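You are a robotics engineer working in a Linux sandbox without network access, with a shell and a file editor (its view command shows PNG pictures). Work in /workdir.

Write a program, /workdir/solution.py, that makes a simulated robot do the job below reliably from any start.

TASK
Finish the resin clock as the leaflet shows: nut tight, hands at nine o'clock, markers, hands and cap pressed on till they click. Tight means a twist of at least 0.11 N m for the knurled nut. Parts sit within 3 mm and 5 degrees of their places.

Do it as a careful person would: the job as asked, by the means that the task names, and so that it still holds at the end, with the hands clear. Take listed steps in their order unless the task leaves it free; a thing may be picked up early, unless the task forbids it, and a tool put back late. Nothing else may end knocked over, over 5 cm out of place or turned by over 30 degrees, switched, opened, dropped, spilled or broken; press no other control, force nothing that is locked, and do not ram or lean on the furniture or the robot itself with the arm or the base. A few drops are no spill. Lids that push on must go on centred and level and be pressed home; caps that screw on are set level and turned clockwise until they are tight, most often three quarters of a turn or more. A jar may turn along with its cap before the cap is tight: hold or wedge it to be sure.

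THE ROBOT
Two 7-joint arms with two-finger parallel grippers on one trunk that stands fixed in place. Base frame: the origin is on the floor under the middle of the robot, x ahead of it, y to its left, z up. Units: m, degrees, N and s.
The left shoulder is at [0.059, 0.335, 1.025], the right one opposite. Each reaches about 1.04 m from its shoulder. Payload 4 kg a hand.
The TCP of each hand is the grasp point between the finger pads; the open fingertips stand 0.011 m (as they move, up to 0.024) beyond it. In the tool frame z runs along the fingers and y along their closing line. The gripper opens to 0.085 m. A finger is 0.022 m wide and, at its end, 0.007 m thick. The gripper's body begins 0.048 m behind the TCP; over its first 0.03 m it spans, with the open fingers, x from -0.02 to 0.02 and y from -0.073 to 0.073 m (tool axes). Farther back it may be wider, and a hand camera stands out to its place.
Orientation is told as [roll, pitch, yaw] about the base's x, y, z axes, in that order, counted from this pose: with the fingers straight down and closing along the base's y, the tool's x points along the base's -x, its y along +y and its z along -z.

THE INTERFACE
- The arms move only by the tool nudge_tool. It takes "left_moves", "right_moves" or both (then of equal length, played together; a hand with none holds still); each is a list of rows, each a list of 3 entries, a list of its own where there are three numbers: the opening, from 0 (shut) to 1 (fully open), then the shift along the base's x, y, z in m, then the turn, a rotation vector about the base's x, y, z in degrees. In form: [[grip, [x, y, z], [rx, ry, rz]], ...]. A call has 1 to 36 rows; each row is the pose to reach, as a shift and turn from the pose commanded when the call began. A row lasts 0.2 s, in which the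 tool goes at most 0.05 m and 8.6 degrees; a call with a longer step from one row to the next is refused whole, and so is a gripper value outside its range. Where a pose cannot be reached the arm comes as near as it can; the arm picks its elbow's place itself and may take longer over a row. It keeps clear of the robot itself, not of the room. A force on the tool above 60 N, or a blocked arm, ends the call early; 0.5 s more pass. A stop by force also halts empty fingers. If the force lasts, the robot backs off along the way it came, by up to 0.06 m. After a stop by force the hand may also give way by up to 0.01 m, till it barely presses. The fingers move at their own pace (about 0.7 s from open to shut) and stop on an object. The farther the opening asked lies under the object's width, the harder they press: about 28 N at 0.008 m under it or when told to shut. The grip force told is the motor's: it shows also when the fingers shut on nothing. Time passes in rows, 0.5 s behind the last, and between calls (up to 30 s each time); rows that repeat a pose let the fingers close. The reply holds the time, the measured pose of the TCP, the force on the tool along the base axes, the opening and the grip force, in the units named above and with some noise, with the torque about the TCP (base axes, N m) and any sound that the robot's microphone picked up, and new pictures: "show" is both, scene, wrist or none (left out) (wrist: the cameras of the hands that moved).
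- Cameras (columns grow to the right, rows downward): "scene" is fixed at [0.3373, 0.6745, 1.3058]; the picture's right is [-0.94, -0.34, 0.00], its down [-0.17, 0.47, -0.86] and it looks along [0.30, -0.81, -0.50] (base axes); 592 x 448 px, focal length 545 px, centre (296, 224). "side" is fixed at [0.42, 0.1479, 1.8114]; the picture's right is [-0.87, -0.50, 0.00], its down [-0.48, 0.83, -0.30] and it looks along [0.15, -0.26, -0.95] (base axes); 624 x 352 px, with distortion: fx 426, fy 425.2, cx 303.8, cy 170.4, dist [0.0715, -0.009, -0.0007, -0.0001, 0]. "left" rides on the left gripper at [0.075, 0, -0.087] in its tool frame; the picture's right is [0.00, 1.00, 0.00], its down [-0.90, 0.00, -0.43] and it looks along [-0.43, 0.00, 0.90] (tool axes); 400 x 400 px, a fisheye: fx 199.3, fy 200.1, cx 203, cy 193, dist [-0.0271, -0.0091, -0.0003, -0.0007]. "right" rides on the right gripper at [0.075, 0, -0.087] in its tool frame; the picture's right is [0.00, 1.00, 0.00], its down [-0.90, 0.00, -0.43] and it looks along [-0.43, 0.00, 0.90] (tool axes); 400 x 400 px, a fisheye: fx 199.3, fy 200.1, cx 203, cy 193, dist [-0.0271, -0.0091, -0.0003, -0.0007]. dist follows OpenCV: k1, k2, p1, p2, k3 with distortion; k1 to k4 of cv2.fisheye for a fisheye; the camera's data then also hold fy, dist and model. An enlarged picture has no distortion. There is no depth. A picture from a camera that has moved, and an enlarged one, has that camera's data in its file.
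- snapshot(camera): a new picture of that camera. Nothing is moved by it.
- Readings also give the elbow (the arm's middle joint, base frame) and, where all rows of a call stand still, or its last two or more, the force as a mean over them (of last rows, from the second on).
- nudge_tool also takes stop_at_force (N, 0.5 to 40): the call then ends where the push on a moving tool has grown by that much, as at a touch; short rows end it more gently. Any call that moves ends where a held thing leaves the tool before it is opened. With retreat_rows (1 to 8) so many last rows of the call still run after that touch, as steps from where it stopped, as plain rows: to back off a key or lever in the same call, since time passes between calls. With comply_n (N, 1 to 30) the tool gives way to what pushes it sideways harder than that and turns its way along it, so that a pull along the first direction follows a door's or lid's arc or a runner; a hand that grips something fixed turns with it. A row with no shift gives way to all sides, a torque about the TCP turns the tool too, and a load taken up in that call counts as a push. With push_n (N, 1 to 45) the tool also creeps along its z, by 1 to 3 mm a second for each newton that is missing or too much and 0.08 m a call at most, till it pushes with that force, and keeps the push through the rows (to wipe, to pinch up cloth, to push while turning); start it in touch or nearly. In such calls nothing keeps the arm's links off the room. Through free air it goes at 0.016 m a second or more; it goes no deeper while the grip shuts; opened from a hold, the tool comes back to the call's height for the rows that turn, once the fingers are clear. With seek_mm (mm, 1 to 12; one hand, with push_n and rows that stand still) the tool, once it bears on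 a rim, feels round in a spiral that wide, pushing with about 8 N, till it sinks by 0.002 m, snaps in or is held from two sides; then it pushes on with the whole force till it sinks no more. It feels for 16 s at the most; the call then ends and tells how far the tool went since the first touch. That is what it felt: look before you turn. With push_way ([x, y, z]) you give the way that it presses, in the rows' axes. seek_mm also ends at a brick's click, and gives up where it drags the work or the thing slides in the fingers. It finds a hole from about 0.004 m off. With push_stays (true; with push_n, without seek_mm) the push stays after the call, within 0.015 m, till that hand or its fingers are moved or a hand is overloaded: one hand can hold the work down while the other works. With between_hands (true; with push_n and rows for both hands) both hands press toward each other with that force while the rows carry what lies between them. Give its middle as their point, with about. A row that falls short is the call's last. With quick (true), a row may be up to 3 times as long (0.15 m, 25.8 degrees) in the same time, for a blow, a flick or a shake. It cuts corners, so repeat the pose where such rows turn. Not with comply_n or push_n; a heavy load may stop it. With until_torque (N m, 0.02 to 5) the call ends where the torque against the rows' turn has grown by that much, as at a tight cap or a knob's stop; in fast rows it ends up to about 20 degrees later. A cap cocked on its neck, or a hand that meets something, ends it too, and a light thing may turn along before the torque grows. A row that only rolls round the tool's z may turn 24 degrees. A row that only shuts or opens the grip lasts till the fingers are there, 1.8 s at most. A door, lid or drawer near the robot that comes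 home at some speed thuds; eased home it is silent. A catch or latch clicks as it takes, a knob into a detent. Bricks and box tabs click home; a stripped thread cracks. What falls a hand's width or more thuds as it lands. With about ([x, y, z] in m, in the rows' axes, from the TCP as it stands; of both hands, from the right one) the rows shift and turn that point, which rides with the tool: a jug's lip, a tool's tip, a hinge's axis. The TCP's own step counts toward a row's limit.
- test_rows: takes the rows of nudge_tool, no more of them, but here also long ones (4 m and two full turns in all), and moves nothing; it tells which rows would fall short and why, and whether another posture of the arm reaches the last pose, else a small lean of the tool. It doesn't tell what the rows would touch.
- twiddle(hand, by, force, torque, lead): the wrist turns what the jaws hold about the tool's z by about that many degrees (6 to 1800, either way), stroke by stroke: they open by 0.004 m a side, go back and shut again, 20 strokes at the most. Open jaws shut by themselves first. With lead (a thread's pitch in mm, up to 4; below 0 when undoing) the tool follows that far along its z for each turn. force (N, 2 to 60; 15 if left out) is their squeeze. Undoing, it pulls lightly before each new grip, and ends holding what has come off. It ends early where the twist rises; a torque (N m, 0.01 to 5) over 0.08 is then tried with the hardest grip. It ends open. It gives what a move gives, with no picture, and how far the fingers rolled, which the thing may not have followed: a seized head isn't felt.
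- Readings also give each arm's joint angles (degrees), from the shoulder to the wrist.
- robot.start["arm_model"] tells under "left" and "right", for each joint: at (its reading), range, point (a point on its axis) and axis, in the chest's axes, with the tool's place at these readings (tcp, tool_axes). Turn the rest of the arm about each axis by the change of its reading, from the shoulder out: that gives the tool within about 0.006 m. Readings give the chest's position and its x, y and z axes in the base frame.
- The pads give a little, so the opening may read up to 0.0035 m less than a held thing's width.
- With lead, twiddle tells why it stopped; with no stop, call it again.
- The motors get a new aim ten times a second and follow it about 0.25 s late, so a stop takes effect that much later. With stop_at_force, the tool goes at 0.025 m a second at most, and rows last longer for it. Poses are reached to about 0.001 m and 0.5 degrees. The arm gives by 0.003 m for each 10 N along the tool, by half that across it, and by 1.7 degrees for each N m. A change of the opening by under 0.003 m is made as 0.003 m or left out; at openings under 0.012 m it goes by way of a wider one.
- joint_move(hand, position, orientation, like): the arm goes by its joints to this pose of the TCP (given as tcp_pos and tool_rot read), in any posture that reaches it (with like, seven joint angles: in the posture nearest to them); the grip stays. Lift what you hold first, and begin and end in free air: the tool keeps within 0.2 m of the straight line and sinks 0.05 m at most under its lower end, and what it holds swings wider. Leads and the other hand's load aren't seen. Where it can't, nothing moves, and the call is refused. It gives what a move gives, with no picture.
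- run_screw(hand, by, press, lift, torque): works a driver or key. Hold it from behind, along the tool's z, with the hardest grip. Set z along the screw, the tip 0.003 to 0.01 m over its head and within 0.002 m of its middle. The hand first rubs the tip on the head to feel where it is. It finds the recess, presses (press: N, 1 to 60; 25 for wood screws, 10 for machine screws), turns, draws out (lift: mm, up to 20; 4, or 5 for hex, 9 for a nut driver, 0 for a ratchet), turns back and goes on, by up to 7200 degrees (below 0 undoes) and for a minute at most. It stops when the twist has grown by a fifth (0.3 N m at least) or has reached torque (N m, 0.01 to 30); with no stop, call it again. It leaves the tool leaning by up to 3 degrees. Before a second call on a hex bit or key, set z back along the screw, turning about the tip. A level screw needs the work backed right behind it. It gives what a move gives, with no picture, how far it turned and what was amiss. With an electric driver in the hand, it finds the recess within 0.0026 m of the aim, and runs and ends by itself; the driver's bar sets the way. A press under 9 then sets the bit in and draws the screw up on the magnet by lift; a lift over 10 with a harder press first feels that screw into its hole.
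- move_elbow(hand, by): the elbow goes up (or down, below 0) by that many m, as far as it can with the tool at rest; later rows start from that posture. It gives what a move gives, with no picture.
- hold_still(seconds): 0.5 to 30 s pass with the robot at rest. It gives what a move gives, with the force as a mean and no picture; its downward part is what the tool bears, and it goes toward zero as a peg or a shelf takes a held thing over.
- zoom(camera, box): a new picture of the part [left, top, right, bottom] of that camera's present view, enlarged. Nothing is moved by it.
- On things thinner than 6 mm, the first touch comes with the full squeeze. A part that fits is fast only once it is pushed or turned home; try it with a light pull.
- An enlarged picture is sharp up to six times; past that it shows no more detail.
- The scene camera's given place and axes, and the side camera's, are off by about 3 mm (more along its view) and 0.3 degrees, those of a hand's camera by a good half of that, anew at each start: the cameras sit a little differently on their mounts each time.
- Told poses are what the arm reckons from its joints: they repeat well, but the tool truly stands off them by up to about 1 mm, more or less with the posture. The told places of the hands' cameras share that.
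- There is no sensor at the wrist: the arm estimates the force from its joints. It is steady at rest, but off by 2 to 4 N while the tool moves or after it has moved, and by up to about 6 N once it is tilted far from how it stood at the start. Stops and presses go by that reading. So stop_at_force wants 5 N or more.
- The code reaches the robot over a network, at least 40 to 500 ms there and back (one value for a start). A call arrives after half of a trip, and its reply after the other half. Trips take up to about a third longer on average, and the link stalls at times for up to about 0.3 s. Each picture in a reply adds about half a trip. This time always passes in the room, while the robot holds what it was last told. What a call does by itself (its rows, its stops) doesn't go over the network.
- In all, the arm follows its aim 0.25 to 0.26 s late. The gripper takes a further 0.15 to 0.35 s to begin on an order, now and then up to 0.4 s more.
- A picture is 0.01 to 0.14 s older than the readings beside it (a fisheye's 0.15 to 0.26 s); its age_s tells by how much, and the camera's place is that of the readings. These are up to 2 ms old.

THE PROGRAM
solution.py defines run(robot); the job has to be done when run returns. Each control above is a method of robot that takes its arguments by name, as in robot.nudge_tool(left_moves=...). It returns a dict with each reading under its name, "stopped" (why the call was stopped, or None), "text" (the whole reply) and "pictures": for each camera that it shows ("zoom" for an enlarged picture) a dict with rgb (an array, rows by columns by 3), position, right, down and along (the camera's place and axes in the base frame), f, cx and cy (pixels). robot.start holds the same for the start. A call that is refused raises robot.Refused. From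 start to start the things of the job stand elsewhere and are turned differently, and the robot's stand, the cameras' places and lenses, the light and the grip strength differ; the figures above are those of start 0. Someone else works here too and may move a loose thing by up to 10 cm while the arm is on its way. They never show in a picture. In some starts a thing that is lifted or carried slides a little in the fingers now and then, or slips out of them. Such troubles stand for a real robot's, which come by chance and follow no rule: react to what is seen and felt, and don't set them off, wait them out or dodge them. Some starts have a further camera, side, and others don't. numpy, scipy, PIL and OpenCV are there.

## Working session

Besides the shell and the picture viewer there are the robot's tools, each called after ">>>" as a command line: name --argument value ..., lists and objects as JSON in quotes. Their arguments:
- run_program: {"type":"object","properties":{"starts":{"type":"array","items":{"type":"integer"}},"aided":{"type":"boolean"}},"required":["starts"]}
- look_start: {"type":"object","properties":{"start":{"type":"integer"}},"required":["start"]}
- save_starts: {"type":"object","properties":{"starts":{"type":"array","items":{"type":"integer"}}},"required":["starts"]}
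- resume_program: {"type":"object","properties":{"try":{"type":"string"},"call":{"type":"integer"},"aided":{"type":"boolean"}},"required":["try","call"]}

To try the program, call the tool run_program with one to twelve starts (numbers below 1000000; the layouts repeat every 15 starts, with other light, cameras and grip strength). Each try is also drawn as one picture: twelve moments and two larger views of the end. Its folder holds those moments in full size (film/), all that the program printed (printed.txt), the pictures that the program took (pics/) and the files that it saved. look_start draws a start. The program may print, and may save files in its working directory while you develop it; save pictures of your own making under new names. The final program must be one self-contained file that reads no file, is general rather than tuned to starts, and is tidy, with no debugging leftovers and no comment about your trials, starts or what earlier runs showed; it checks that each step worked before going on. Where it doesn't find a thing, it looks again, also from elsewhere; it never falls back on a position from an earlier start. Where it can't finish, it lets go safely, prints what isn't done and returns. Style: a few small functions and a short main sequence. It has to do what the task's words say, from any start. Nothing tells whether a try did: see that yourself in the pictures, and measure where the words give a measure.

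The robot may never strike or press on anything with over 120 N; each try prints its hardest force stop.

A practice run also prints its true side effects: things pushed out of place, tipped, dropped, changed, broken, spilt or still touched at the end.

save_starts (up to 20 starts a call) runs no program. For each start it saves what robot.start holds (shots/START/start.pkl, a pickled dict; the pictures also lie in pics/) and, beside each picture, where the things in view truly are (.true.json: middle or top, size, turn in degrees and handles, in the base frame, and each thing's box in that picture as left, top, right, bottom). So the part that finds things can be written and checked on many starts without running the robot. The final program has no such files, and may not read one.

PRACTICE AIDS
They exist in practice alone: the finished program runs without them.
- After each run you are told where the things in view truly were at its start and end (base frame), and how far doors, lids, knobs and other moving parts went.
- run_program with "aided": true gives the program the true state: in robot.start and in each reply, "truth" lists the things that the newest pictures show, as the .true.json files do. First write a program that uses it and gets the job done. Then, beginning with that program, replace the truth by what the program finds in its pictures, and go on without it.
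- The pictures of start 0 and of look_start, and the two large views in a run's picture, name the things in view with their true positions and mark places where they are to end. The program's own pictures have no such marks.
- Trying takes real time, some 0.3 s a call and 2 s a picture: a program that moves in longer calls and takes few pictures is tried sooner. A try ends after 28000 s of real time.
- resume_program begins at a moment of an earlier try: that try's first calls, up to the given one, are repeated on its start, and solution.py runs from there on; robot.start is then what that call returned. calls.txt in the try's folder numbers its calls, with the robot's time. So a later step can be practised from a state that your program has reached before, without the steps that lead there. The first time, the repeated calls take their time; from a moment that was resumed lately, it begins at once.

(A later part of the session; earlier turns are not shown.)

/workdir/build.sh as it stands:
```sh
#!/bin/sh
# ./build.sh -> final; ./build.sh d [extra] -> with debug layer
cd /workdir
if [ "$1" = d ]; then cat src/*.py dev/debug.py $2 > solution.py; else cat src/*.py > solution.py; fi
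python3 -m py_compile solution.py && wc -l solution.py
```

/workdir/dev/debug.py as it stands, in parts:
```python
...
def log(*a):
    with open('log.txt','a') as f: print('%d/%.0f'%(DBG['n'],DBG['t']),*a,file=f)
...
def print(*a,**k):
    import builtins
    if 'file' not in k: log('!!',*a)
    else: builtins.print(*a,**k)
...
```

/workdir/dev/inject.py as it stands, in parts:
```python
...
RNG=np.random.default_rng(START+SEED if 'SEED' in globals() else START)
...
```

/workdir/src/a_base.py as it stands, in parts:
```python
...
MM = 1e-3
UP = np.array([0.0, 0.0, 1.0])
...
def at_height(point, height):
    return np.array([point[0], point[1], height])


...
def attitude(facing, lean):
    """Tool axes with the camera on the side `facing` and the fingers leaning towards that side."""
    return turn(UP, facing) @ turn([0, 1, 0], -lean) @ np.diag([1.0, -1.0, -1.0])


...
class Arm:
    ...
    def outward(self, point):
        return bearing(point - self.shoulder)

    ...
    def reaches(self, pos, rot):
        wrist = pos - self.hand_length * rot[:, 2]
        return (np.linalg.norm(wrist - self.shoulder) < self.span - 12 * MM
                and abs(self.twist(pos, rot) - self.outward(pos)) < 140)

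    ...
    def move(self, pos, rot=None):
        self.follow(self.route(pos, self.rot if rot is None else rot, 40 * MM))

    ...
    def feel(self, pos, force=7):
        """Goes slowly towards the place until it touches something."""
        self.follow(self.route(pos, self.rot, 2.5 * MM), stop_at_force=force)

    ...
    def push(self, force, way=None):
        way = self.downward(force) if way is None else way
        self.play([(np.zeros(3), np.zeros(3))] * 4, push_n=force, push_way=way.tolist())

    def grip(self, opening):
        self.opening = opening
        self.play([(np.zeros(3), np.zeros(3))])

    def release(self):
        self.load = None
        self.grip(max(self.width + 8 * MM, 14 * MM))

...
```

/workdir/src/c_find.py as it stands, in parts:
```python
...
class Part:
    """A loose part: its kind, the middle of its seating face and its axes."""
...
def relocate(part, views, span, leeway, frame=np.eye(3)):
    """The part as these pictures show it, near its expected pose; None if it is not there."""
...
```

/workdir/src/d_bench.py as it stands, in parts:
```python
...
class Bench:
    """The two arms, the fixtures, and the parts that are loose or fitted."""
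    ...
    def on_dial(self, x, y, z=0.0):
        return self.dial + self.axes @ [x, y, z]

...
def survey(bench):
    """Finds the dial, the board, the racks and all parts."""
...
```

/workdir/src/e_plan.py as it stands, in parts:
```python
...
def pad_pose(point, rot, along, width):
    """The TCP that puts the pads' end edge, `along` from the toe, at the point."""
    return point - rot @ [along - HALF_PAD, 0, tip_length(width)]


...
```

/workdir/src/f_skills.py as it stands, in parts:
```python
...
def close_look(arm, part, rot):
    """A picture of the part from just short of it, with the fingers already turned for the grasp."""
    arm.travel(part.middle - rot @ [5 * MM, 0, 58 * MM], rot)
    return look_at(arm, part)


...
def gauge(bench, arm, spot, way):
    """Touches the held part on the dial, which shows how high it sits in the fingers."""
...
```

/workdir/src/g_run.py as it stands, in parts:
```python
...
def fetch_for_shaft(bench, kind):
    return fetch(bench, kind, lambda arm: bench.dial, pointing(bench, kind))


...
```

>>> run_program --starts '[75,77,80,78,63,31]' --aided true

```text
start 75: the program ran to its end; ended at 1185 s after 812 calls; force stops 0; side effects: none; picture: runs/043_start75/film.png
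truly, at the start (base frame, m): centre disc middle [0.785, 0.08, 0.762], turned -90.0 degrees; brass washer middle [0.785, 0.15, 0.761], turned -90.0 degrees; brass marker middle [0.626, -0.579, 0.75], turned 168.0 degrees; brass marker middle [0.599, -0.509, 0.762], turned -171.0 degrees; brass marker middle [0.527, -0.411, 0.75], turned 78.0 degrees; brass marker middle [0.603, -0.321, 0.762], turned 97.0 degrees; white marker middle [0.695, 0.075, 0.765], turned -90.0 degrees; white marker middle [0.695, 0.125, 0.765], turned -90.0 degrees; white marker middle [0.741, 0.158, 0.759], turned 72.0 degrees; white marker middle [0.664, 0.213, 0.759], turned 54.0 degrees; white marker middle [0.557, 0.07, 0.759], turned 84.0 degrees; white marker middle [0.555, 0.103, 0.759], turned -16.0 degrees; white marker middle [0.606, 0.18, 0.759], turned 42.0 degrees; white marker middle [0.59, 0.243, 0.759], turned 70.0 degrees; knurled nut middle [0.769, 0.28, 0.75], turned -3.0 degrees; hour hand middle [0.705, -0.374, 0.763], turned 90.0 degrees
truly, at the end (base frame, m): centre disc middle [0.785, 0.08, 0.762], turned -90.0 degrees; brass washer middle [0.728, -0.061, 0.775], turned -141.0 degrees; brass marker middle [0.626, -0.579, 0.75], turned 168.0 degrees; brass marker middle [0.599, -0.509, 0.762], turned -171.0 degrees; brass marker middle [0.527, -0.411, 0.75], turned 78.0 degrees; brass marker middle [0.603, -0.321, 0.762], turned 97.0 degrees; white marker middle [0.695, 0.075, 0.765], turned -90.0 degrees; white marker middle [0.695, 0.125, 0.765], turned -90.0 degrees; white marker middle [0.741, 0.158, 0.759], turned 72.0 degrees; white marker middle [0.664, 0.213, 0.759], turned 54.0 degrees; white marker middle [0.557, 0.07, 0.759], turned 84.0 degrees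; white marker middle [0.555, 0.102, 0.759], turned -16.0 degrees; white marker middle [0.607, 0.18, 0.759], turned 42.0 degrees; white marker middle [0.59, 0.243, 0.759], turned 70.0 degrees; knurled nut middle [0.769, 0.28, 0.75], turned -3.0 degrees; hour hand middle [0.705, -0.374, 0.763], turned 90.0 degrees

start 77: the program ran to its end; ended at 1211 s after 718 calls; force stops 0; side effects: none; picture: runs/043_start77/film.png
truly, at the start (base frame, m): centre disc middle [0.785, 0.08, 0.762], turned -90.0 degrees; brass washer middle [0.785, 0.15, 0.761], turned -90.0 degrees; brass marker middle [0.591, -0.491, 0.762], turned 67.0 degrees; brass marker middle [0.578, -0.441, 0.762], turned -34.0 degrees; brass marker middle [0.506, -0.368, 0.75], turned 167.0 degrees; brass marker middle [0.575, -0.325, 0.762], turned -131.0 degrees; white marker middle [0.695, 0.075, 0.765], turned -90.0 degrees; white marker middle [0.722, 0.145, 0.759], turned 170.0 degrees; white marker middle [0.695, 0.175, 0.765], turned -90.0 degrees; white marker middle [0.661, 0.284, 0.749], turned -40.0 degrees; white marker middle [0.584, 0.058, 0.759], turned -162.0 degrees; white marker middle [0.562, 0.115, 0.759], turned 155.0 degrees; white marker middle [0.63, 0.175, 0.765], turned -90.0 degrees; white marker middle [0.574, 0.295, 0.747], turned 129.0 degrees; knurled nut middle [0.745, 0.193, 0.756], turned 90.0 degrees; hour hand middle [0.705, -0.374, 0.763], turned 90.0 degrees
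truly, at the end (base frame, m): centre disc middle [0.786, 0.08, 0.762], turned -90.0 degrees; brass washer middle [0.738, -0.066, 0.775], turned 127.0 degrees; brass marker middle [0.592, -0.491, 0.762], turned 67.0 degrees; brass marker middle [0.579, -0.441, 0.762], turned -34.0 degrees; brass marker middle [0.506, -0.368, 0.75], turned 167.0 degrees; brass marker middle [0.576, -0.325, 0.762], turned -131.0 degrees; white marker middle [0.696, 0.075, 0.765], turned -90.0 degrees; white marker middle [0.723, 0.147, 0.759], turned 86.0 degrees; white marker middle [0.696, 0.175, 0.765], turned -90.0 degrees; white marker middle [0.661, 0.284, 0.749], turned -40.0 degrees; white marker middle [0.585, 0.054, 0.759], turned -77.0 degrees; white marker middle [0.564, 0.117, 0.759], turned 71.0 degrees; white marker middle [0.631, 0.175, 0.765], turned -90.0 degrees; white marker middle [0.574, 0.295, 0.747], turned 129.0 degrees; knurled nut middle [0.746, 0.193, 0.756], turned 90.0 degrees; hour hand middle [0.706, -0.374, 0.763], turned 90.0 degrees

start 80: the program ran to its end; ended at 1131 s after 777 calls; force stops 0; side effects: none; picture: runs/043_start80/film.png
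truly, at the start (base frame, m): centre disc middle [0.785, 0.13, 0.762], turned -90.0 degrees; brass washer middle [0.785, 0.2, 0.761], turned -90.0 degrees; brass marker middle [0.563, -0.498, 0.75], turned -176.0 degrees; brass marker middle [0.653, -0.383, 0.762], turned -170.0 degrees; brass marker middle [0.604, -0.277, 0.762], turned 83.0 degrees; brass marker middle [0.531, -0.239, 0.75], turned -135.0 degrees; white marker middle [0.695, 0.125, 0.765], turned -90.0 degrees; white marker middle [0.695, 0.175, 0.765], turned -90.0 degrees; white marker middle [0.749, 0.242, 0.759], turned 2.0 degrees; white marker middle [0.759, 0.305, 0.759], turned 101.0 degrees; white marker middle [0.572, 0.128, 0.759], turned -66.0 degrees; white marker middle [0.592, 0.194, 0.759], turned -117.0 degrees; white marker middle [0.66, 0.24, 0.759], turned 0.0 degrees; white marker middle [0.61, 0.345, 0.749], turned -24.0 degrees; knurled nut middle [0.751, 0.39, 0.744], turned 20.0 degrees; hour hand middle [0.705, -0.324, 0.763], turned 90.0 degrees
truly, at the end (base frame, m): centre disc middle [0.785, 0.13, 0.762], turned -90.0 degrees; brass washer middle [0.741, -0.02, 0.775], turned 21.0 degrees; brass marker middle [0.563, -0.498, 0.75], turned -176.0 degrees; brass marker middle [0.653, -0.383, 0.762], turned -170.0 degrees; brass marker middle [0.604, -0.277, 0.762], turned 83.0 degrees; brass marker middle [0.531, -0.239, 0.75], turned -135.0 degrees; white marker middle [0.695, 0.125, 0.765], turned -90.0 degrees; white marker middle [0.696, 0.175, 0.765], turned -90.0 degrees; white marker middle [0.75, 0.239, 0.759], turned -82.0 degrees; white marker middle [0.763, 0.305, 0.759], turned 16.0 degrees; white marker middle [0.575, 0.129, 0.759], turned 18.0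 degrees; white marker middle [0.595, 0.192, 0.759], turned -33.0 degrees; white marker middle [0.661, 0.237, 0.759], turned -84.0 degrees; white marker middle [0.61, 0.345, 0.749], turned -24.0 degrees; knurled nut middle [0.751, 0.39, 0.744], turned 20.0 degrees; hour hand middle [0.705, -0.324, 0.763], turned 90.0 degrees

start 78: the program ran to its end; ended at 1235 s after 844 calls; force stops 0; side effects: none; picture: runs/043_start78/film.png
truly, at the start (base frame, m): centre disc middle [0.785, 0.23, 0.762], turned -90.0 degrees; brass washer middle [0.785, 0.3, 0.761], turned -90.0 degrees; brass marker middle [0.655, -0.402, 0.75], turned -29.0 degrees; brass marker middle [0.589, -0.351, 0.762], turned -151.0 degrees; brass marker middle [0.601, -0.237, 0.762], turned 92.0 degrees; brass marker middle [0.574, -0.148, 0.762], turned -21.0 degrees; white marker middle [0.695, 0.225, 0.765], turned -90.0 degrees; white marker middle [0.695, 0.275, 0.765], turned -90.0 degrees; white marker middle [0.737, 0.294, 0.759], turned -168.0 degrees; white marker middle [0.654, 0.431, 0.747], turned 46.0 degrees; white marker middle [0.536, 0.235, 0.749], turned 99.0 degrees; white marker middle [0.591, 0.258, 0.759], turned -52.0 degrees; white marker middle [0.564, 0.302, 0.759], turned -54.0 degrees; white marker middle [0.606, 0.398, 0.759], turned -102.0 degrees; knurled nut middle [0.789, 0.443, 0.744], turned 14.0 degrees; hour hand middle [0.705, -0.224, 0.763], turned 90.0 degrees
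truly, at the end (base frame, m): centre disc middle [0.786, 0.23, 0.762], turned -90.0 degrees; brass washer middle [0.73, 0.087, 0.775], turned 15.0 degrees; brass marker middle [0.655, -0.402, 0.75], turned -29.0 degrees; brass marker middle [0.59, -0.351, 0.762], turned -151.0 degrees; brass marker middle [0.602, -0.237, 0.762], turned 92.0 degrees; brass marker middle [0.575, -0.148, 0.762], turned -21.0 degrees; white marker middle [0.696, 0.225, 0.765], turned -90.0 degrees; white marker middle [0.696, 0.275, 0.765], turned -90.0 degrees; white marker middle [0.739, 0.291, 0.759], turned -84.0 degrees; white marker middle [0.654, 0.431, 0.747], turned 46.0 degrees; white marker middle [0.536, 0.235, 0.749], turned 99.0 degrees; white marker middle [0.594, 0.26, 0.759], turned 30.0 degrees; white marker middle [0.567, 0.304, 0.759], turned 28.0 degrees; white marker middle [0.61, 0.397, 0.759], turned -20.0 degrees; knurled nut middle [0.789, 0.443, 0.744], turned 14.0 degrees; hour hand middle [0.706, -0.224, 0.763], turned 90.0 degrees

start 63: the program ran to its end; ended at 1280 s after 837 calls; force stops 0; side effects: none; picture: runs/043_start63/film.png
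truly, at the start (base frame, m): centre disc middle [0.785, 0.23, 0.762], turned -90.0 degrees; brass washer middle [0.785, 0.3, 0.761], turned -90.0 degrees; brass marker middle [0.655, -0.402, 0.75], turned -29.0 degrees; brass marker middle [0.589, -0.351, 0.762], turned -151.0 degrees; brass marker middle [0.601, -0.237, 0.762], turned 92.0 degrees; brass marker middle [0.574, -0.148, 0.762], turned -21.0 degrees; white marker middle [0.695, 0.225, 0.765], turned -90.0 degrees; white marker middle [0.695, 0.275, 0.765], turned -90.0 degrees; white marker middle [0.737, 0.294, 0.759], turned -168.0 degrees; white marker middle [0.654, 0.431, 0.747], turned 46.0 degrees; white marker middle [0.536, 0.235, 0.749], turned 99.0 degrees; white marker middle [0.591, 0.258, 0.759], turned -52.0 degrees; white marker middle [0.564, 0.302, 0.759], turned -54.0 degrees; white marker middle [0.606, 0.398, 0.759], turned -102.0 degrees; knurled nut middle [0.789, 0.443, 0.744], turned 14.0 degrees; hour hand middle [0.705, -0.224, 0.763], turned 90.0 degrees
truly, at the end (base frame, m): centre disc middle [0.786, 0.23, 0.762], turned -90.0 degrees; brass washer middle [0.753, 0.089, 0.775], turned 68.0 degrees; brass marker middle [0.655, -0.402, 0.75], turned -29.0 degrees; brass marker middle [0.589, -0.351, 0.762], turned -151.0 degrees; brass marker middle [0.602, -0.237, 0.762], turned 92.0 degrees; brass marker middle [0.575, -0.148, 0.762], turned -21.0 degrees; white marker middle [0.696, 0.225, 0.765], turned -90.0 degrees; white marker middle [0.696, 0.275, 0.765], turned -90.0 degrees; white marker middle [0.739, 0.291, 0.759], turned -84.0 degrees; white marker middle [0.654, 0.431, 0.747], turned 46.0 degrees; white marker middle [0.536, 0.235, 0.749], turned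 99.0 degrees; white marker middle [0.594, 0.26, 0.759], turned 30.0 degrees; white marker middle [0.567, 0.304, 0.759], turned 28.0 degrees; white marker middle [0.61, 0.397, 0.759], turned -20.0 degrees; knurled nut middle [0.789, 0.443, 0.744], turned 14.0 degrees; hour hand middle [0.706, -0.224, 0.763], turned 90.0 degrees

start 31: the program ran to its end; ended at 1352 s after 769 calls; force stops 0; side effects: none; picture: runs/043_start31/film.png
truly, at the start (base frame, m): centre disc middle [0.785, 0.08, 0.762], turned -90.0 degrees; brass washer middle [0.785, 0.15, 0.761], turned -90.0 degrees; brass marker middle [0.641, -0.553, 0.75], turned 177.0 degrees; brass marker middle [0.589, -0.451, 0.762], turned 115.0 degrees; brass marker middle [0.562, -0.379, 0.762], turned -127.0 degrees; brass marker middle [0.563, -0.319, 0.762], turned 143.0 degrees; white marker middle [0.695, 0.075, 0.765], turned -90.0 degrees; white marker middle [0.716, 0.109, 0.759], turned 68.0 degrees; white marker middle [0.747, 0.159, 0.759], turned -8.0 degrees; white marker middle [0.723, 0.236, 0.759], turned -154.0 degrees; white marker middle [0.65, 0.051, 0.759], turned 63.0 degrees; white marker middle [0.583, 0.093, 0.759], turned 23.0 degrees; white marker middle [0.657, 0.193, 0.759], turned -137.0 degrees; white marker middle [0.63, 0.225, 0.765], turned -90.0 degrees; knurled nut middle [0.765, 0.212, 0.756], turned 146.0 degrees; hour hand middle [0.705, -0.374, 0.763], turned 90.0 degrees
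truly, at the end (base frame, m): centre disc middle [0.786, 0.08, 0.762], turned -90.0 degrees; brass washer middle [0.752, -0.093, 0.775], turned -11.0 degrees; brass marker middle [0.641, -0.553, 0.75], turned 177.0 degrees; brass marker middle [0.589, -0.451, 0.762], turned 115.0 degrees; brass marker middle [0.562, -0.379, 0.762], turned -127.0 degrees; brass marker middle [0.563, -0.319, 0.762], turned 143.0 degrees; white marker middle [0.696, 0.075, 0.765], turned -90.0 degrees; white marker middle [0.72, 0.108, 0.759], turned -16.0 degrees; white marker middle [0.748, 0.162, 0.759], turned 76.0 degrees; white marker middle [0.725, 0.233, 0.759], turned -70.0 degrees; white marker middle [0.653, 0.05, 0.759], turned -21.0 degrees; white marker middle [0.585, 0.09, 0.759], turned -61.0 degrees; white marker middle [0.659, 0.19, 0.759], turned -53.0 degrees; white marker middle [0.631, 0.225, 0.765], turned -90.0 degrees; knurled nut middle [0.766, 0.212, 0.756], turned 146.0 degrees; hour hand middle [0.705, -0.374, 0.763], turned 90.0 degrees
```

```bash
cd /workdir; cat > dev/gz2.py <<'E'
import glob,sys,numpy as np
R=[]
for f in sorted(glob.glob('runs/%s*/log.txt'%sys.argv[1])):
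    for l in open(f):
        if ' TRY ' in l: R.append([float(f.split('start')[1].split('/')[0])]+[float(x) for x in l.split()[2:]])
        elif 'TRYFAIL' in l or 'CRASH' in l: print(f[5:-8],l.strip()[:120])
R=np.array(R);ok=R[:,7]>20
N=['start','lean','along','push','room','aside']
print(len(R),ok.mean(),(R[:,6]>20).mean())
for i,n in enumerate(N): print(n,' '.join('%g:%d/%d'%(v,ok[R[:,i]==v].sum(),(R[:,i]==v).sum()) for v in np.unique(R[:,i])))
for l in np.unique(R[:,1]):
    m=R[:,1]==l
    print('lean',l,' '.join('a%g p%g:%d/%d'%(v,p,ok[m&(R[:,2]==v)&(R[:,3]==p)].sum(),(m&(R[:,2]==v)&(R[:,3]==p)).sum()) for v in np.unique(R[m,2]) for p in np.unique(R[:,3])))
for c,n in ((11,'ex'),(12,'ey'),(13,'tilt')):
    q=np.percentile(R[:,c],[0,20,40,60,80,100]);print(n,q.round(1),[ok[(R[:,c]>=a)&(R[:,c]<=b)].mean().round(2) for a,b in zip(q,q[1:])])
E
python3 dev/gz2.py 043
```

```text
043_start31 182/345 TRYFAIL 20.0 4.5 3.0 5.0 0.0 stopped in row 3 (left hand): the held thing left the tool;
043_start31 193/364 TRYFAIL 30.0 1.0 3.0 5.0 30.0 stopped in row 3 (left hand): the held thing left the tool;
043_start31 244/450 TRYFAIL 20.0 1.0 8.0 5.0 -30.0 stopped in row 2 (left hand): the held thing left the tool;
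043_start31 255/468 TRYFAIL 40.0 4.5 8.0 10.0 -30.0 stopped in row 3 (left hand): the held thing left the tool;
043_start31 266/487 TRYFAIL 20.0 1.0 8.0 10.0 0.0 stopped in row 3 (left hand): the held thing left the tool;
043_start31 277/508 TRYFAIL 40.0 4.5 8.0 10.0 -30.0 stopped in row 3 (left hand): the held thing left the tool;
043_start31 372/668 TRYFAIL 30.0 4.5 3.0 10.0 0.0 stopped in row 3 (left hand): the held thing left the tool;
043_start31 467/827 TRYFAIL 12.0 4.5 3.0 10.0 -30.0 stopped in row 3 (left hand): the held thing left the tool;
043_start31 478/847 TRYFAIL 40.0 4.5 3.0 5.0 0.0 stopped in row 1 (left hand): the held thing left the tool;
043_start31 489/867 TRYFAIL 30.0 2.5 8.0 10.0 -30.0 stopped in row 3 (left hand): the held thing left the tool;
043_start31 500/886 TRYFAIL 40.0 1.0 8.0 10.0 0.0 stopped in row 3 (left hand): the held thing left the tool;
043_start31 511/905 TRYFAIL 40.0 1.0 8.0 5.0 -30.0 stopped in row 3 (left hand): the held thing left the tool;
043_start31 673/1183 TRYFAIL 40.0 2.5 3.0 5.0 30.0 stopped in row 3 (left hand): the held thing left the tool;
043_start31 768/1350 TRYFAIL 40.0 1.0 8.0 5.0 -30.0 stopped in row 3 (left hand): the held thing left the tool;
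043_start63 182/301 TRYFAIL 12.0 2.5 8.0 10.0 30.0 stopped in row 3 (left hand): the held thing left the tool;
043_start63 193/319 TRYFAIL 6.0 6.0 8.0 5.0 -30.0 stopped in row 3 (left hand): the held thing left the tool;
043_start63 204/336 TRYFAIL 20.0 1.0 3.0 5.0 -30.0 stopped in row 2 (left hand): the held thing left the tool;
043_start63 226/370 TRYFAIL 20.0 2.5 3.0 5.0 -30.0 stopped in row 2 (left hand): the held thing left the tool;
043_start63 237/386 TRYFAIL 6.0 11.0 3.0 10.0 0.0 stopped in row 1 (left hand): the held thing left the tool;
043_start63 308/492 TRYFAIL 12.0 1.0 3.0 10.0 30.0 stopped in row 3 (left hand): the held thing left the tool;
043_start63 319/509 TRYFAIL 40.0 4.5 3.0 5.0 30.0 stopped in row 3 (left hand): the held thing left the tool;
043_start63 341/541 TRYFAIL 12.0 2.5 8.0 5.0 -30.0 stopped in row 3 (left hand): the held thing left the tool;
043_start63 352/560 TRYFAIL 40.0 2.5 8.0 10.0 30.0 stopped in row 3 (left hand): the held thing left the tool;
043_start63 363/576 TRYFAIL 12.0 2.5 8.0 5.0 30.0 stopped in row 3 (left hand): the held thing left the tool;
043_start63 394/623 TRYFAIL 12.0 4.5 3.0 5.0 -30.0 stopped in row 3 (left hand): the held thing left the tool;
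043_start63 456/712 TRYFAIL 40.0 2.5 8.0 5.0 -30.0 stopped in row 3 (left hand): the held thing left the tool;
043_start63 467/730 TRYFAIL 20.0 4.5 8.0 5.0 0.0 stopped in row 3 (left hand): the held thing left the tool;
043_start63 529/823 TRYFAIL 30.0 2.5 3.0 10.0 30.0 stopped in row 3 (left hand): the held thing left the tool;
043_start63 600/928 TRYFAIL 20.0 4.5 8.0 5.0 30.0 stopped in row 3 (left hand): the held thing left the tool;
043_start63 631/975 TRYFAIL 12.0 2.5 8.0 10.0 -30.0 stopped in row 3 (left hand): the held thing left the tool;
043_start63 642/992 TRYFAIL 40.0 2.5 8.0 5.0 30.0 stopped in row 3 (left hand): the held thing left the tool;
043_start63 684/1055 TRYFAIL 30.0 4.5 3.0 10.0 0.0 stopped in row 3 (left hand): the held thing left the tool;
043_start63 726/1118 TRYFAIL 6.0 11.0 8.0 5.0 0.0 stopped in row 3 (left hand): the held thing left the tool;
043_start63 737/1135 TRYFAIL 20.0 2.5 3.0 5.0 -30.0 stopped in row 3 (left hand): the held thing left the tool;
043_start63 748/1151 TRYFAIL 20.0 1.0 3.0 10.0 0.0 stopped in row 3 (left hand): the held thing left the tool;
043_start63 759/1166 TRYFAIL 20.0 4.5 3.0 5.0 0.0 stopped in row 2 (left hand): the held thing left the tool;
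043_start63 770/1182 TRYFAIL 40.0 4.5 3.0 10.0 0.0 stopped in row 3 (left hand): the held thing left the tool;
043_start63 781/1199 TRYFAIL 12.0 1.0 3.0 10.0 -30.0 stopped in row 3 (left hand): the held thing left the tool;
043_start63 792/1215 TRYFAIL 30.0 1.0 3.0 5.0 -30.0 stopped in row 3 (left hand): the held thing left the tool;
043_start63 803/1231 TRYFAIL 12.0 4.5 3.0 10.0 -30.0 stopped in row 3 (left hand): the held thing left the tool;
043_start63 814/1247 TRYFAIL 20.0 4.5 3.0 5.0 -30.0 stopped in row 3 (left hand): the held thing left the tool;
043_start75 186/290 TRYFAIL 20.0 1.0 3.0 5.0 30.0 stopped in row 1 (left hand): the held thing left the tool;
043_start75 197/305 TRYFAIL 20.0 2.5 8.0 10.0 30.0 stopped in row 3 (left hand): the held thing left the tool;
043_start75 208/322 TRYFAIL 40.0 4.5 8.0 5.0 -30.0 stopped in row 3 (left hand): the held thing left the tool;
043_start75 219/337 TRYFAIL 20.0 2.5 3.0 10.0 0.0 stopped in row 3 (left hand): the held thing left the tool;
043_start75 230/353 TRYFAIL 20.0 4.5 3.0 10.0 -30.0 stopped in row 3 (left hand): the held thing left the tool;
043_start75 281/428 TRYFAIL 40.0 4.5 3.0 10.0 -30.0 stopped in row 3 (left hand): the held thing left the tool;
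043_start75 292/444 TRYFAIL 20.0 2.5 8.0 10.0 30.0 stopped in row 3 (left hand): the held thing left the tool;
043_start75 323/491 TRYFAIL 40.0 2.5 8.0 5.0 -30.0 stopped in row 3 (left hand): the held thing left the tool;
043_start75 456/679 TRYFAIL 30.0 2.5 8.0 10.0 -30.0 stopped in row 3 (left hand): the held thing left the tool;
043_start75 698/1019 TRYFAIL 30.0 4.5 3.0 5.0 30.0 stopped in row 3 (left hand): the held thing left the tool;
043_start75 709/1036 TRYFAIL 30.0 2.5 8.0 10.0 -30.0 stopped in row 3 (left hand): the held thing left the tool;
043_start75 720/1052 TRYFAIL 20.0 4.5 8.0 10.0 -30.0 stopped in row 3 (left hand): the held thing left the tool;
043_start75 771/1124 TRYFAIL 20.0 4.5 3.0 5.0 -30.0 stopped in row 3 (left hand): the held thing left the tool;
043_start77 193/347 TRYFAIL 30.0 4.5 8.0 10.0 30.0 stopped in row 3 (left hand): the held thing left the tool;
043_start77 215/383 TRYFAIL 20.0 4.5 3.0 5.0 30.0 stopped in row 3 (left hand): the held thing left the tool;
043_start77 226/404 TRYFAIL 30.0 1.0 3.0 5.0 30.0 stopped in row 3 (left hand): the held thing left the tool;
043_start77 237/421 TRYFAIL 30.0 2.5 3.0 5.0 30.0 stopped in row 3 (left hand): the held thing left the tool;
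043_start77 250/442 TRYFAIL 40.0 1.0 3.0 10.0 0.0 stopped in row 3 (left hand): the held thing left the tool;
043_start77 314/546 TRYFAIL 40.0 4.5 8.0 5.0 0.0 stopped in row 3 (left hand): the held thing left the tool;
043_start77 325/564 TRYFAIL 30.0 2.5 3.0 10.0 -30.0 stopped in row 2 (left hand): the held thing left the tool;
043_start77 356/618 TRYFAIL 40.0 2.5 8.0 5.0 30.0 stopped in row 3 (left hand): the held thing left the tool;
043_start77 387/672 TRYFAIL 30.0 4.5 3.0 10.0 30.0 stopped in row 3 (left hand): the held thing left the tool;
043_start77 540/920 TRYFAIL 40.0 1.0 3.0 5.0 30.0 stopped in row 3 (left hand): the held thing left the tool;
043_start77 635/1071 TRYFAIL 12.0 4.5 3.0 10.0 0.0 stopped in row 3 (left hand): the held thing left the tool;
043_start77 706/1189 TRYFAIL 40.0 2.5 3.0 10.0 -30.0 stopped in row 3 (left hand): the held thing left the tool;
043_start77 717/1210 TRYFAIL 40.0 2.5 8.0 10.0 30.0 stopped in row 3 (left hand): the held thing left the tool;
043_start78 193/297 TRYFAIL 20.0 1.0 8.0 5.0 0.0 stopped in row 3 (left hand): the held thing left the tool;
043_start78 204/313 TRYFAIL 12.0 2.5 3.0 5.0 -30.0 stopped in row 3 (left hand): the held thing left the tool;
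043_start78 215/333 TRYFAIL 6.0 6.0 8.0 10.0 30.0 stopped in row 3 (left hand): the held thing left the tool;
043_start78 237/362 TRYFAIL 30.0 1.0 8.0 10.0 30.0 stopped in row 3 (left hand): the held thing left the tool;
043_start78 279/420 TRYFAIL 12.0 2.5 8.0 10.0 0.0 stopped in row 3 (left hand): the held thing left the tool;
043_start78 310/465 TRYFAIL 30.0 4.5 3.0 5.0 -30.0 stopped in row 3 (left hand): the held thing left the tool;
043_start78 321/480 TRYFAIL 30.0 4.5 3.0 10.0 0.0 stopped in row 3 (left hand): the held thing left the tool;
043_start78 363/538 TRYFAIL 40.0 2.5 8.0 10.0 30.0 stopped in row 3 (left hand): the held thing left the tool;
043_start78 374/558 TRYFAIL 6.0 11.0 8.0 5.0 30.0 stopped in row 3 (left hand): the held thing left the tool;
043_start78 385/574 TRYFAIL 20.0 2.5 8.0 5.0 -30.0 stopped in row 3 (left hand): the held thing left the tool;
043_start78 396/590 TRYFAIL 30.0 2.5 3.0 5.0 0.0 stopped in row 3 (left hand): the held thing left the tool;
043_start78 418/619 TRYFAIL 30.0 4.5 8.0 5.0 -30.0 stopped in row 3 (left hand): the held thing left the tool;
043_start78 429/634 TRYFAIL 12.0 1.0 3.0 5.0 -30.0 stopped in row 3 (left hand): the held thing left the tool;
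043_start78 440/650 TRYFAIL 20.0 1.0 8.0 10.0 30.0 stopped in row 3 (left hand): the held thing left the tool;
043_start78 451/667 TRYFAIL 40.0 2.5 8.0 5.0 -30.0 stopped in row 3 (left hand): the held thing left the tool;
043_start78 462/684 TRYFAIL 40.0 1.0 3.0 10.0 30.0 stopped in row 3 (left hand): the held thing left the tool;
043_start78 493/733 TRYFAIL 40.0 2.5 3.0 5.0 -30.0 stopped in row 3 (left hand): the held thing left the tool;
043_start78 504/750 TRYFAIL 20.0 4.5 8.0 5.0 30.0 stopped in row 3 (left hand): the held thing left the tool;
043_start78 526/781 TRYFAIL 40.0 4.5 3.0 10.0 30.0 stopped in row 3 (left hand): the held thing left the tool;
043_start78 548/810 TRYFAIL 12.0 2.5 3.0 5.0 0.0 stopped in row 3 (left hand): the held thing left the tool;
043_start78 699/1026 TRYFAIL 40.0 2.5 3.0 5.0 30.0 stopped in row 3 (left hand): the held thing left the tool;
043_start78 750/1096 TRYFAIL 12.0 2.5 8.0 10.0 -30.0 stopped in row 3 (left hand): the held thing left the tool;
043_start78 761/1117 TRYFAIL 20.0 4.5 8.0 5.0 30.0 stopped in row 3 (left hand): the held thing left the tool;
043_start78 792/1162 TRYFAIL 20.0 4.5 3.0 10.0 30.0 stopped in row 3 (left hand): the held thing left the tool;
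043_start78 843/1234 TRYFAIL 6.0 11.0 8.0 10.0 0.0 stopped in row 3 (left hand): the held thing left the tool;
043_start80 182/281 TRYFAIL 40.0 4.5 3.0 5.0 30.0 stopped in row 3 (left hand): the held thing left the tool;
043_start80 224/341 TRYFAIL 20.0 4.5 3.0 10.0 0.0 stopped in row 3 (left hand): the held thing left the tool;
043_start80 235/357 TRYFAIL 40.0 1.0 3.0 10.0 30.0 stopped in row 3 (left hand): the held thing left the tool;
043_start80 264/399 TRYFAIL 30.0 1.0 3.0 5.0 -30.0 stopped in row 3 (left hand): the held thing left the tool;
043_start80 295/448 TRYFAIL 20.0 4.5 8.0 10.0 -30.0 stopped in row 3 (left hand): the held thing left the tool;
043_start80 406/603 TRYFAIL 30.0 4.5 3.0 10.0 30.0 stopped in row 3 (left hand): the held thing left the tool;
043_start80 539/789 TRYFAIL 12.0 4.5 8.0 10.0 -30.0 stopped in row 3 (left hand): the held thing left the tool;
043_start80 630/918 TRYFAIL 40.0 2.5 3.0 5.0 30.0 stopped in row 3 (left hand): the held thing left the tool;
043_start80 661/961 TRYFAIL 12.0 1.0 8.0 10.0 30.0 stopped in row 3 (left hand): the held thing left the tool;
043_start80 732/1061 TRYFAIL 30.0 2.5 3.0 5.0 -30.0 stopped in row 3 (left hand): the held thing left the tool;
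043_start80 743/1077 TRYFAIL 30.0 1.0 8.0 5.0 0.0 stopped in row 3 (left hand): the held thing left the tool;
043_start80 765/1108 TRYFAIL 40.0 1.0 8.0 5.0 -30.0 stopped in row 3 (left hand): the held thing left the tool;
149 0.7986577181208053 0.8053691275167785
start 31:21/26 63:14/22 75:25/26 77:22/25 78:16/23 80:21/27
lean 6:5/9 12:27/34 20:24/35 30:35/41 40:28/30
along 1:41/48 2.5:36/47 3:4/8 4.5:37/45 6:1/1
push 3:53/75 8:66/74
room 5:51/65 10:68/84
aside -30:40/52 0:48/54 30:31/43
lean 6.0 a3 p3:1/5 a3 p8:3/3 a6 p3:1/1 a6 p8:0/0
lean 12.0 a1 p3:4/5 a1 p8:3/4 a2.5 p3:5/6 a2.5 p8:4/5 a4.5 p3:5/6 a4.5 p8:6/8
lean 20.0 a1 p3:4/6 a1 p8:4/4 a2.5 p3:5/9 a2.5 p8:1/4 a4.5 p3:1/2 a4.5 p8:9/10
lean 30.0 a1 p3:5/7 a1 p8:8/8 a2.5 p3:3/5 a2.5 p8:13/13 a4.5 p3:5/7 a4.5 p8:1/1
lean 40.0 a1 p3:5/6 a1 p8:8/8 a2.5 p3:4/4 a2.5 p8:1/1 a4.5 p3:5/6 a4.5 p8:5/5
ex [-1.2 -0.5 -0.3 -0.1  0.1  0.8] [np.float64(0.79), np.float64(0.69), np.float64(0.78), np.float64(0.84), np.float64(0.87)]
ey [-1.6 -0.7 -0.3  0.   0.4  1.1] [np.float64(0.83), np.float64(0.78), np.float64(0.74), np.float64(0.79), np.float64(0.85)]
tilt [-0.7 -0.1 -0.1  0.   0.1  0.4] [np.float64(0.82), np.float64(0.86), np.float64(0.85), np.float64(0.84), np.float64(0.69)]
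```

```bash
cd /workdir; cat > dev/gz2.py <<'E'
import glob,sys,numpy as np
R=[];dup=0
for f in sorted(glob.glob('runs/%s*/log.txt'%sys.argv[1])):
    s=float(f.split('start')[1].split('/')[0]);last=None;ln=0
    for l in open(f):
        n=int(l.split('/')[0]) if l[0].isdigit() else 0
        if ' TRY ' in l: R.append([s]+[float(x) for x in l.split()[2:9]]);last=l.split()[2:7];ln=n
        elif 'TRYFAIL' in l:
            if l.split()[2:7]==last and n-ln<8: dup+=1
            else: R.append([s]+[float(x) for x in l.split()[2:7]]+[0,0])
R=np.array(R);ok=R[:,7]>20
N=['start','lean','along','push','room','aside']
print(len(R),ok.mean(),dup)
for i,n in enumerate(N): print(n,' '.join('%g:%d/%d'%(v,ok[R[:,i]==v].sum(),(R[:,i]==v).sum()) for v in np.unique(R[:,i])))
for l in np.unique(R[:,1]):
    m=R[:,1]==l
    print('lean',l,' '.join('a%g p%g:%d/%d'%(v,p,ok[m&(R[:,2]==v)&(R[:,3]==p)].sum(),(m&(R[:,2]==v)&(R[:,3]==p)).sum()) for v in np.unique(R[m,2]) for p in np.unique(R[:,3])))
E
python3 dev/gz2.py 043; grep -B6 -m3 TRYFAIL runs/043_start75/log.txt | cut -c1-170
```

```text
245 0.4857142857142857 8
start 31:21/38 63:14/49 75:25/38 77:22/34 78:16/48 80:21/38
lean 6:5/15 12:27/49 20:24/62 30:35/61 40:28/58
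along 1:41/70 2.5:36/81 3:4/8 4.5:37/79 6:1/3 11:0/4
push 3:53/124 8:66/121
room 5:51/116 10:68/129
aside -30:40/91 0:48/74 30:31/80
lean 6.0 a3 p3:1/5 a3 p8:3/3 a6 p3:1/1 a6 p8:0/2 a11 p3:0/1 a11 p8:0/3
lean 12.0 a1 p3:4/8 a1 p8:3/5 a2.5 p3:5/8 a2.5 p8:4/11 a4.5 p3:5/8 a4.5 p8:6/9
lean 20.0 a1 p3:4/9 a1 p8:4/8 a2.5 p3:5/12 a2.5 p8:1/7 a4.5 p3:1/10 a4.5 p8:9/16
lean 30.0 a1 p3:5/10 a1 p8:8/10 a2.5 p3:3/10 a2.5 p8:13/15 a4.5 p3:5/13 a4.5 p8:1/3
lean 40.0 a1 p3:5/8 a1 p8:8/12 a2.5 p3:4/9 a2.5 p8:1/9 a4.5 p3:5/12 a4.5 p8:5/8
164/257   relocate washer [784.8 149.6 760.1]U m0.81 shift [ 0.4  0.1 -0.1] turn 0.0 truth: err[-0.2 -0.4  0.1] tilt0
167/263   take left off [ 0.2  0.3 -0.0] w24.8 F [-1.2 -0.5  1.3]
173/273   gauge [ 0.0  0.0 -5.5]
180/282   relocate washer [730.3 -59.3 773.8]U m0.82 shift [-0.7 -0.3 -0.0] turn 0.0 truth: err[-0.7 -0.3 -0.2] tilt0
184/289     ~ nudge_tool stopped in row 1 (left hand): the held thing left the tool; the commanded pose is now the measured one
186/290     ~ nudge_tool stopped in row 1 (left hand): the held thing left the tool; the commanded pose is now the measured one
186/290 TRYFAIL 20.0 1.0 3.0 5.0 30.0 stopped in row 1 (left hand): the held thing left the tool; 
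191/295   relocate washer [731.6 -66.4 773.8]U m0.83 shift [-0.4 -0.4  0.0] turn 0.0 truth: err[-0.4 -0.4 -0.2] tilt0
197/305     ~ nudge_tool stopped in row 3 (left hand): the held thing left the tool; the commanded pose is now the measured one
197/305 TRYFAIL 20.0 2.5 8.0 10.0 30.0 stopped in row 3 (left hand): the held thing left the tool; 
202/313   relocate washer [732.9 -68.7 773.6]U m0.71 shift [-0.1  0.3 -0.2] turn 0.0 truth: err[-0.1  0.3 -0.4] tilt0
206/320     ~ nudge_tool stopped in row 2 (left hand): the held thing left the tool; the commanded pose is now the measured one
208/322     ~ nudge_tool stopped in row 3 (left hand): the held thing left the tool; the commanded pose is now the measured one
208/322 TRYFAIL 40.0 4.5 8.0 5.0 -30.0 stopped in row 3 (left hand): the held thing left the tool; 
```

```bash
cd /workdir; cat > dev/e2.py <<'E'
def experiment(robot):
    b=Bench(robot);survey(b)
    arm=fetch_for_shaft(b,'washer')
    spot=b.on_dial(0,0.07*arm.side)
    def lay():
        gauge(b,arm,spot,0);arm.feel(arm.pos-UP*5*MM,6);arm.release();arm.move(arm.pos+UP*30*MM)
    lay();pos=spot.copy()
    for i in range(50):
        lean=float(RNG.choice([15,30]));along=1.5;push=float(RNG.choice([0,7,13]));stage=float(RNG.choice([0,26.5]));ask=float(RNG.choice([0,20,22.5]))
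        aside=float(RNG.choice([-30,0,30]))
        rot=attitude(arm.outward(pos)+aside,lean)
        if not arm.reaches(pos+UP*.06,rot): rot=attitude(arm.outward(pos),lean)
        if not arm.reaches(pos+UP*.06,rot): continue
        try:
            arm.opening=42*MM
            part=Part('washer',pos,np.eye(3));v=close_look(arm,part,rot)
            T=[t for t in v['truth'] if 'washer' in t['name']]
            if T: part=Part('washer',at_height(T[0]['centre'],b.dial[2]),np.eye(3))
            found=relocate(part,[v],7*MM,(3,3,.2,.01,.01,.01)) or part
            pos=at_height(found.pos,b.dial[2]);w=25*MM
            g=pad_pose(pos+UP*along*MM*np.sin(np.radians(lean)),rot,along*MM,w)
            arm.opening=w+10*MM
            arm.move(g-rot[:,2]*22*MM,rot);arm.feel(g-UP*3*MM,8);arm.push(max(7,push),-UP)
            if stage: arm.opening=stage*MM;arm.push(max(7,push),-UP)
            arm.opening=ask*MM
            if push: arm.push(push,-UP)
            arm.grip(ask*MM);w1=arm.width
            arm.move(arm.pos+UP*8*MM);arm.grip(0)
            log('TRY',lean,stage,push,ask,aside,'%.1f %.1f'%(w1*1000,arm.width*1000))
            if arm.width>20*MM: arm.held=Part('washer',found.pos+UP*8*MM,np.eye(3));lay();pos=spot.copy()
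        except Setback as e:
            log('TRYFAIL',lean,stage,push,ask,aside,str(e)[:60]);arm.load=None;arm.grip(40*MM)
E
./build.sh d "dev/inject.py dev/e2.py"
```

```text
1869 solution.py
```

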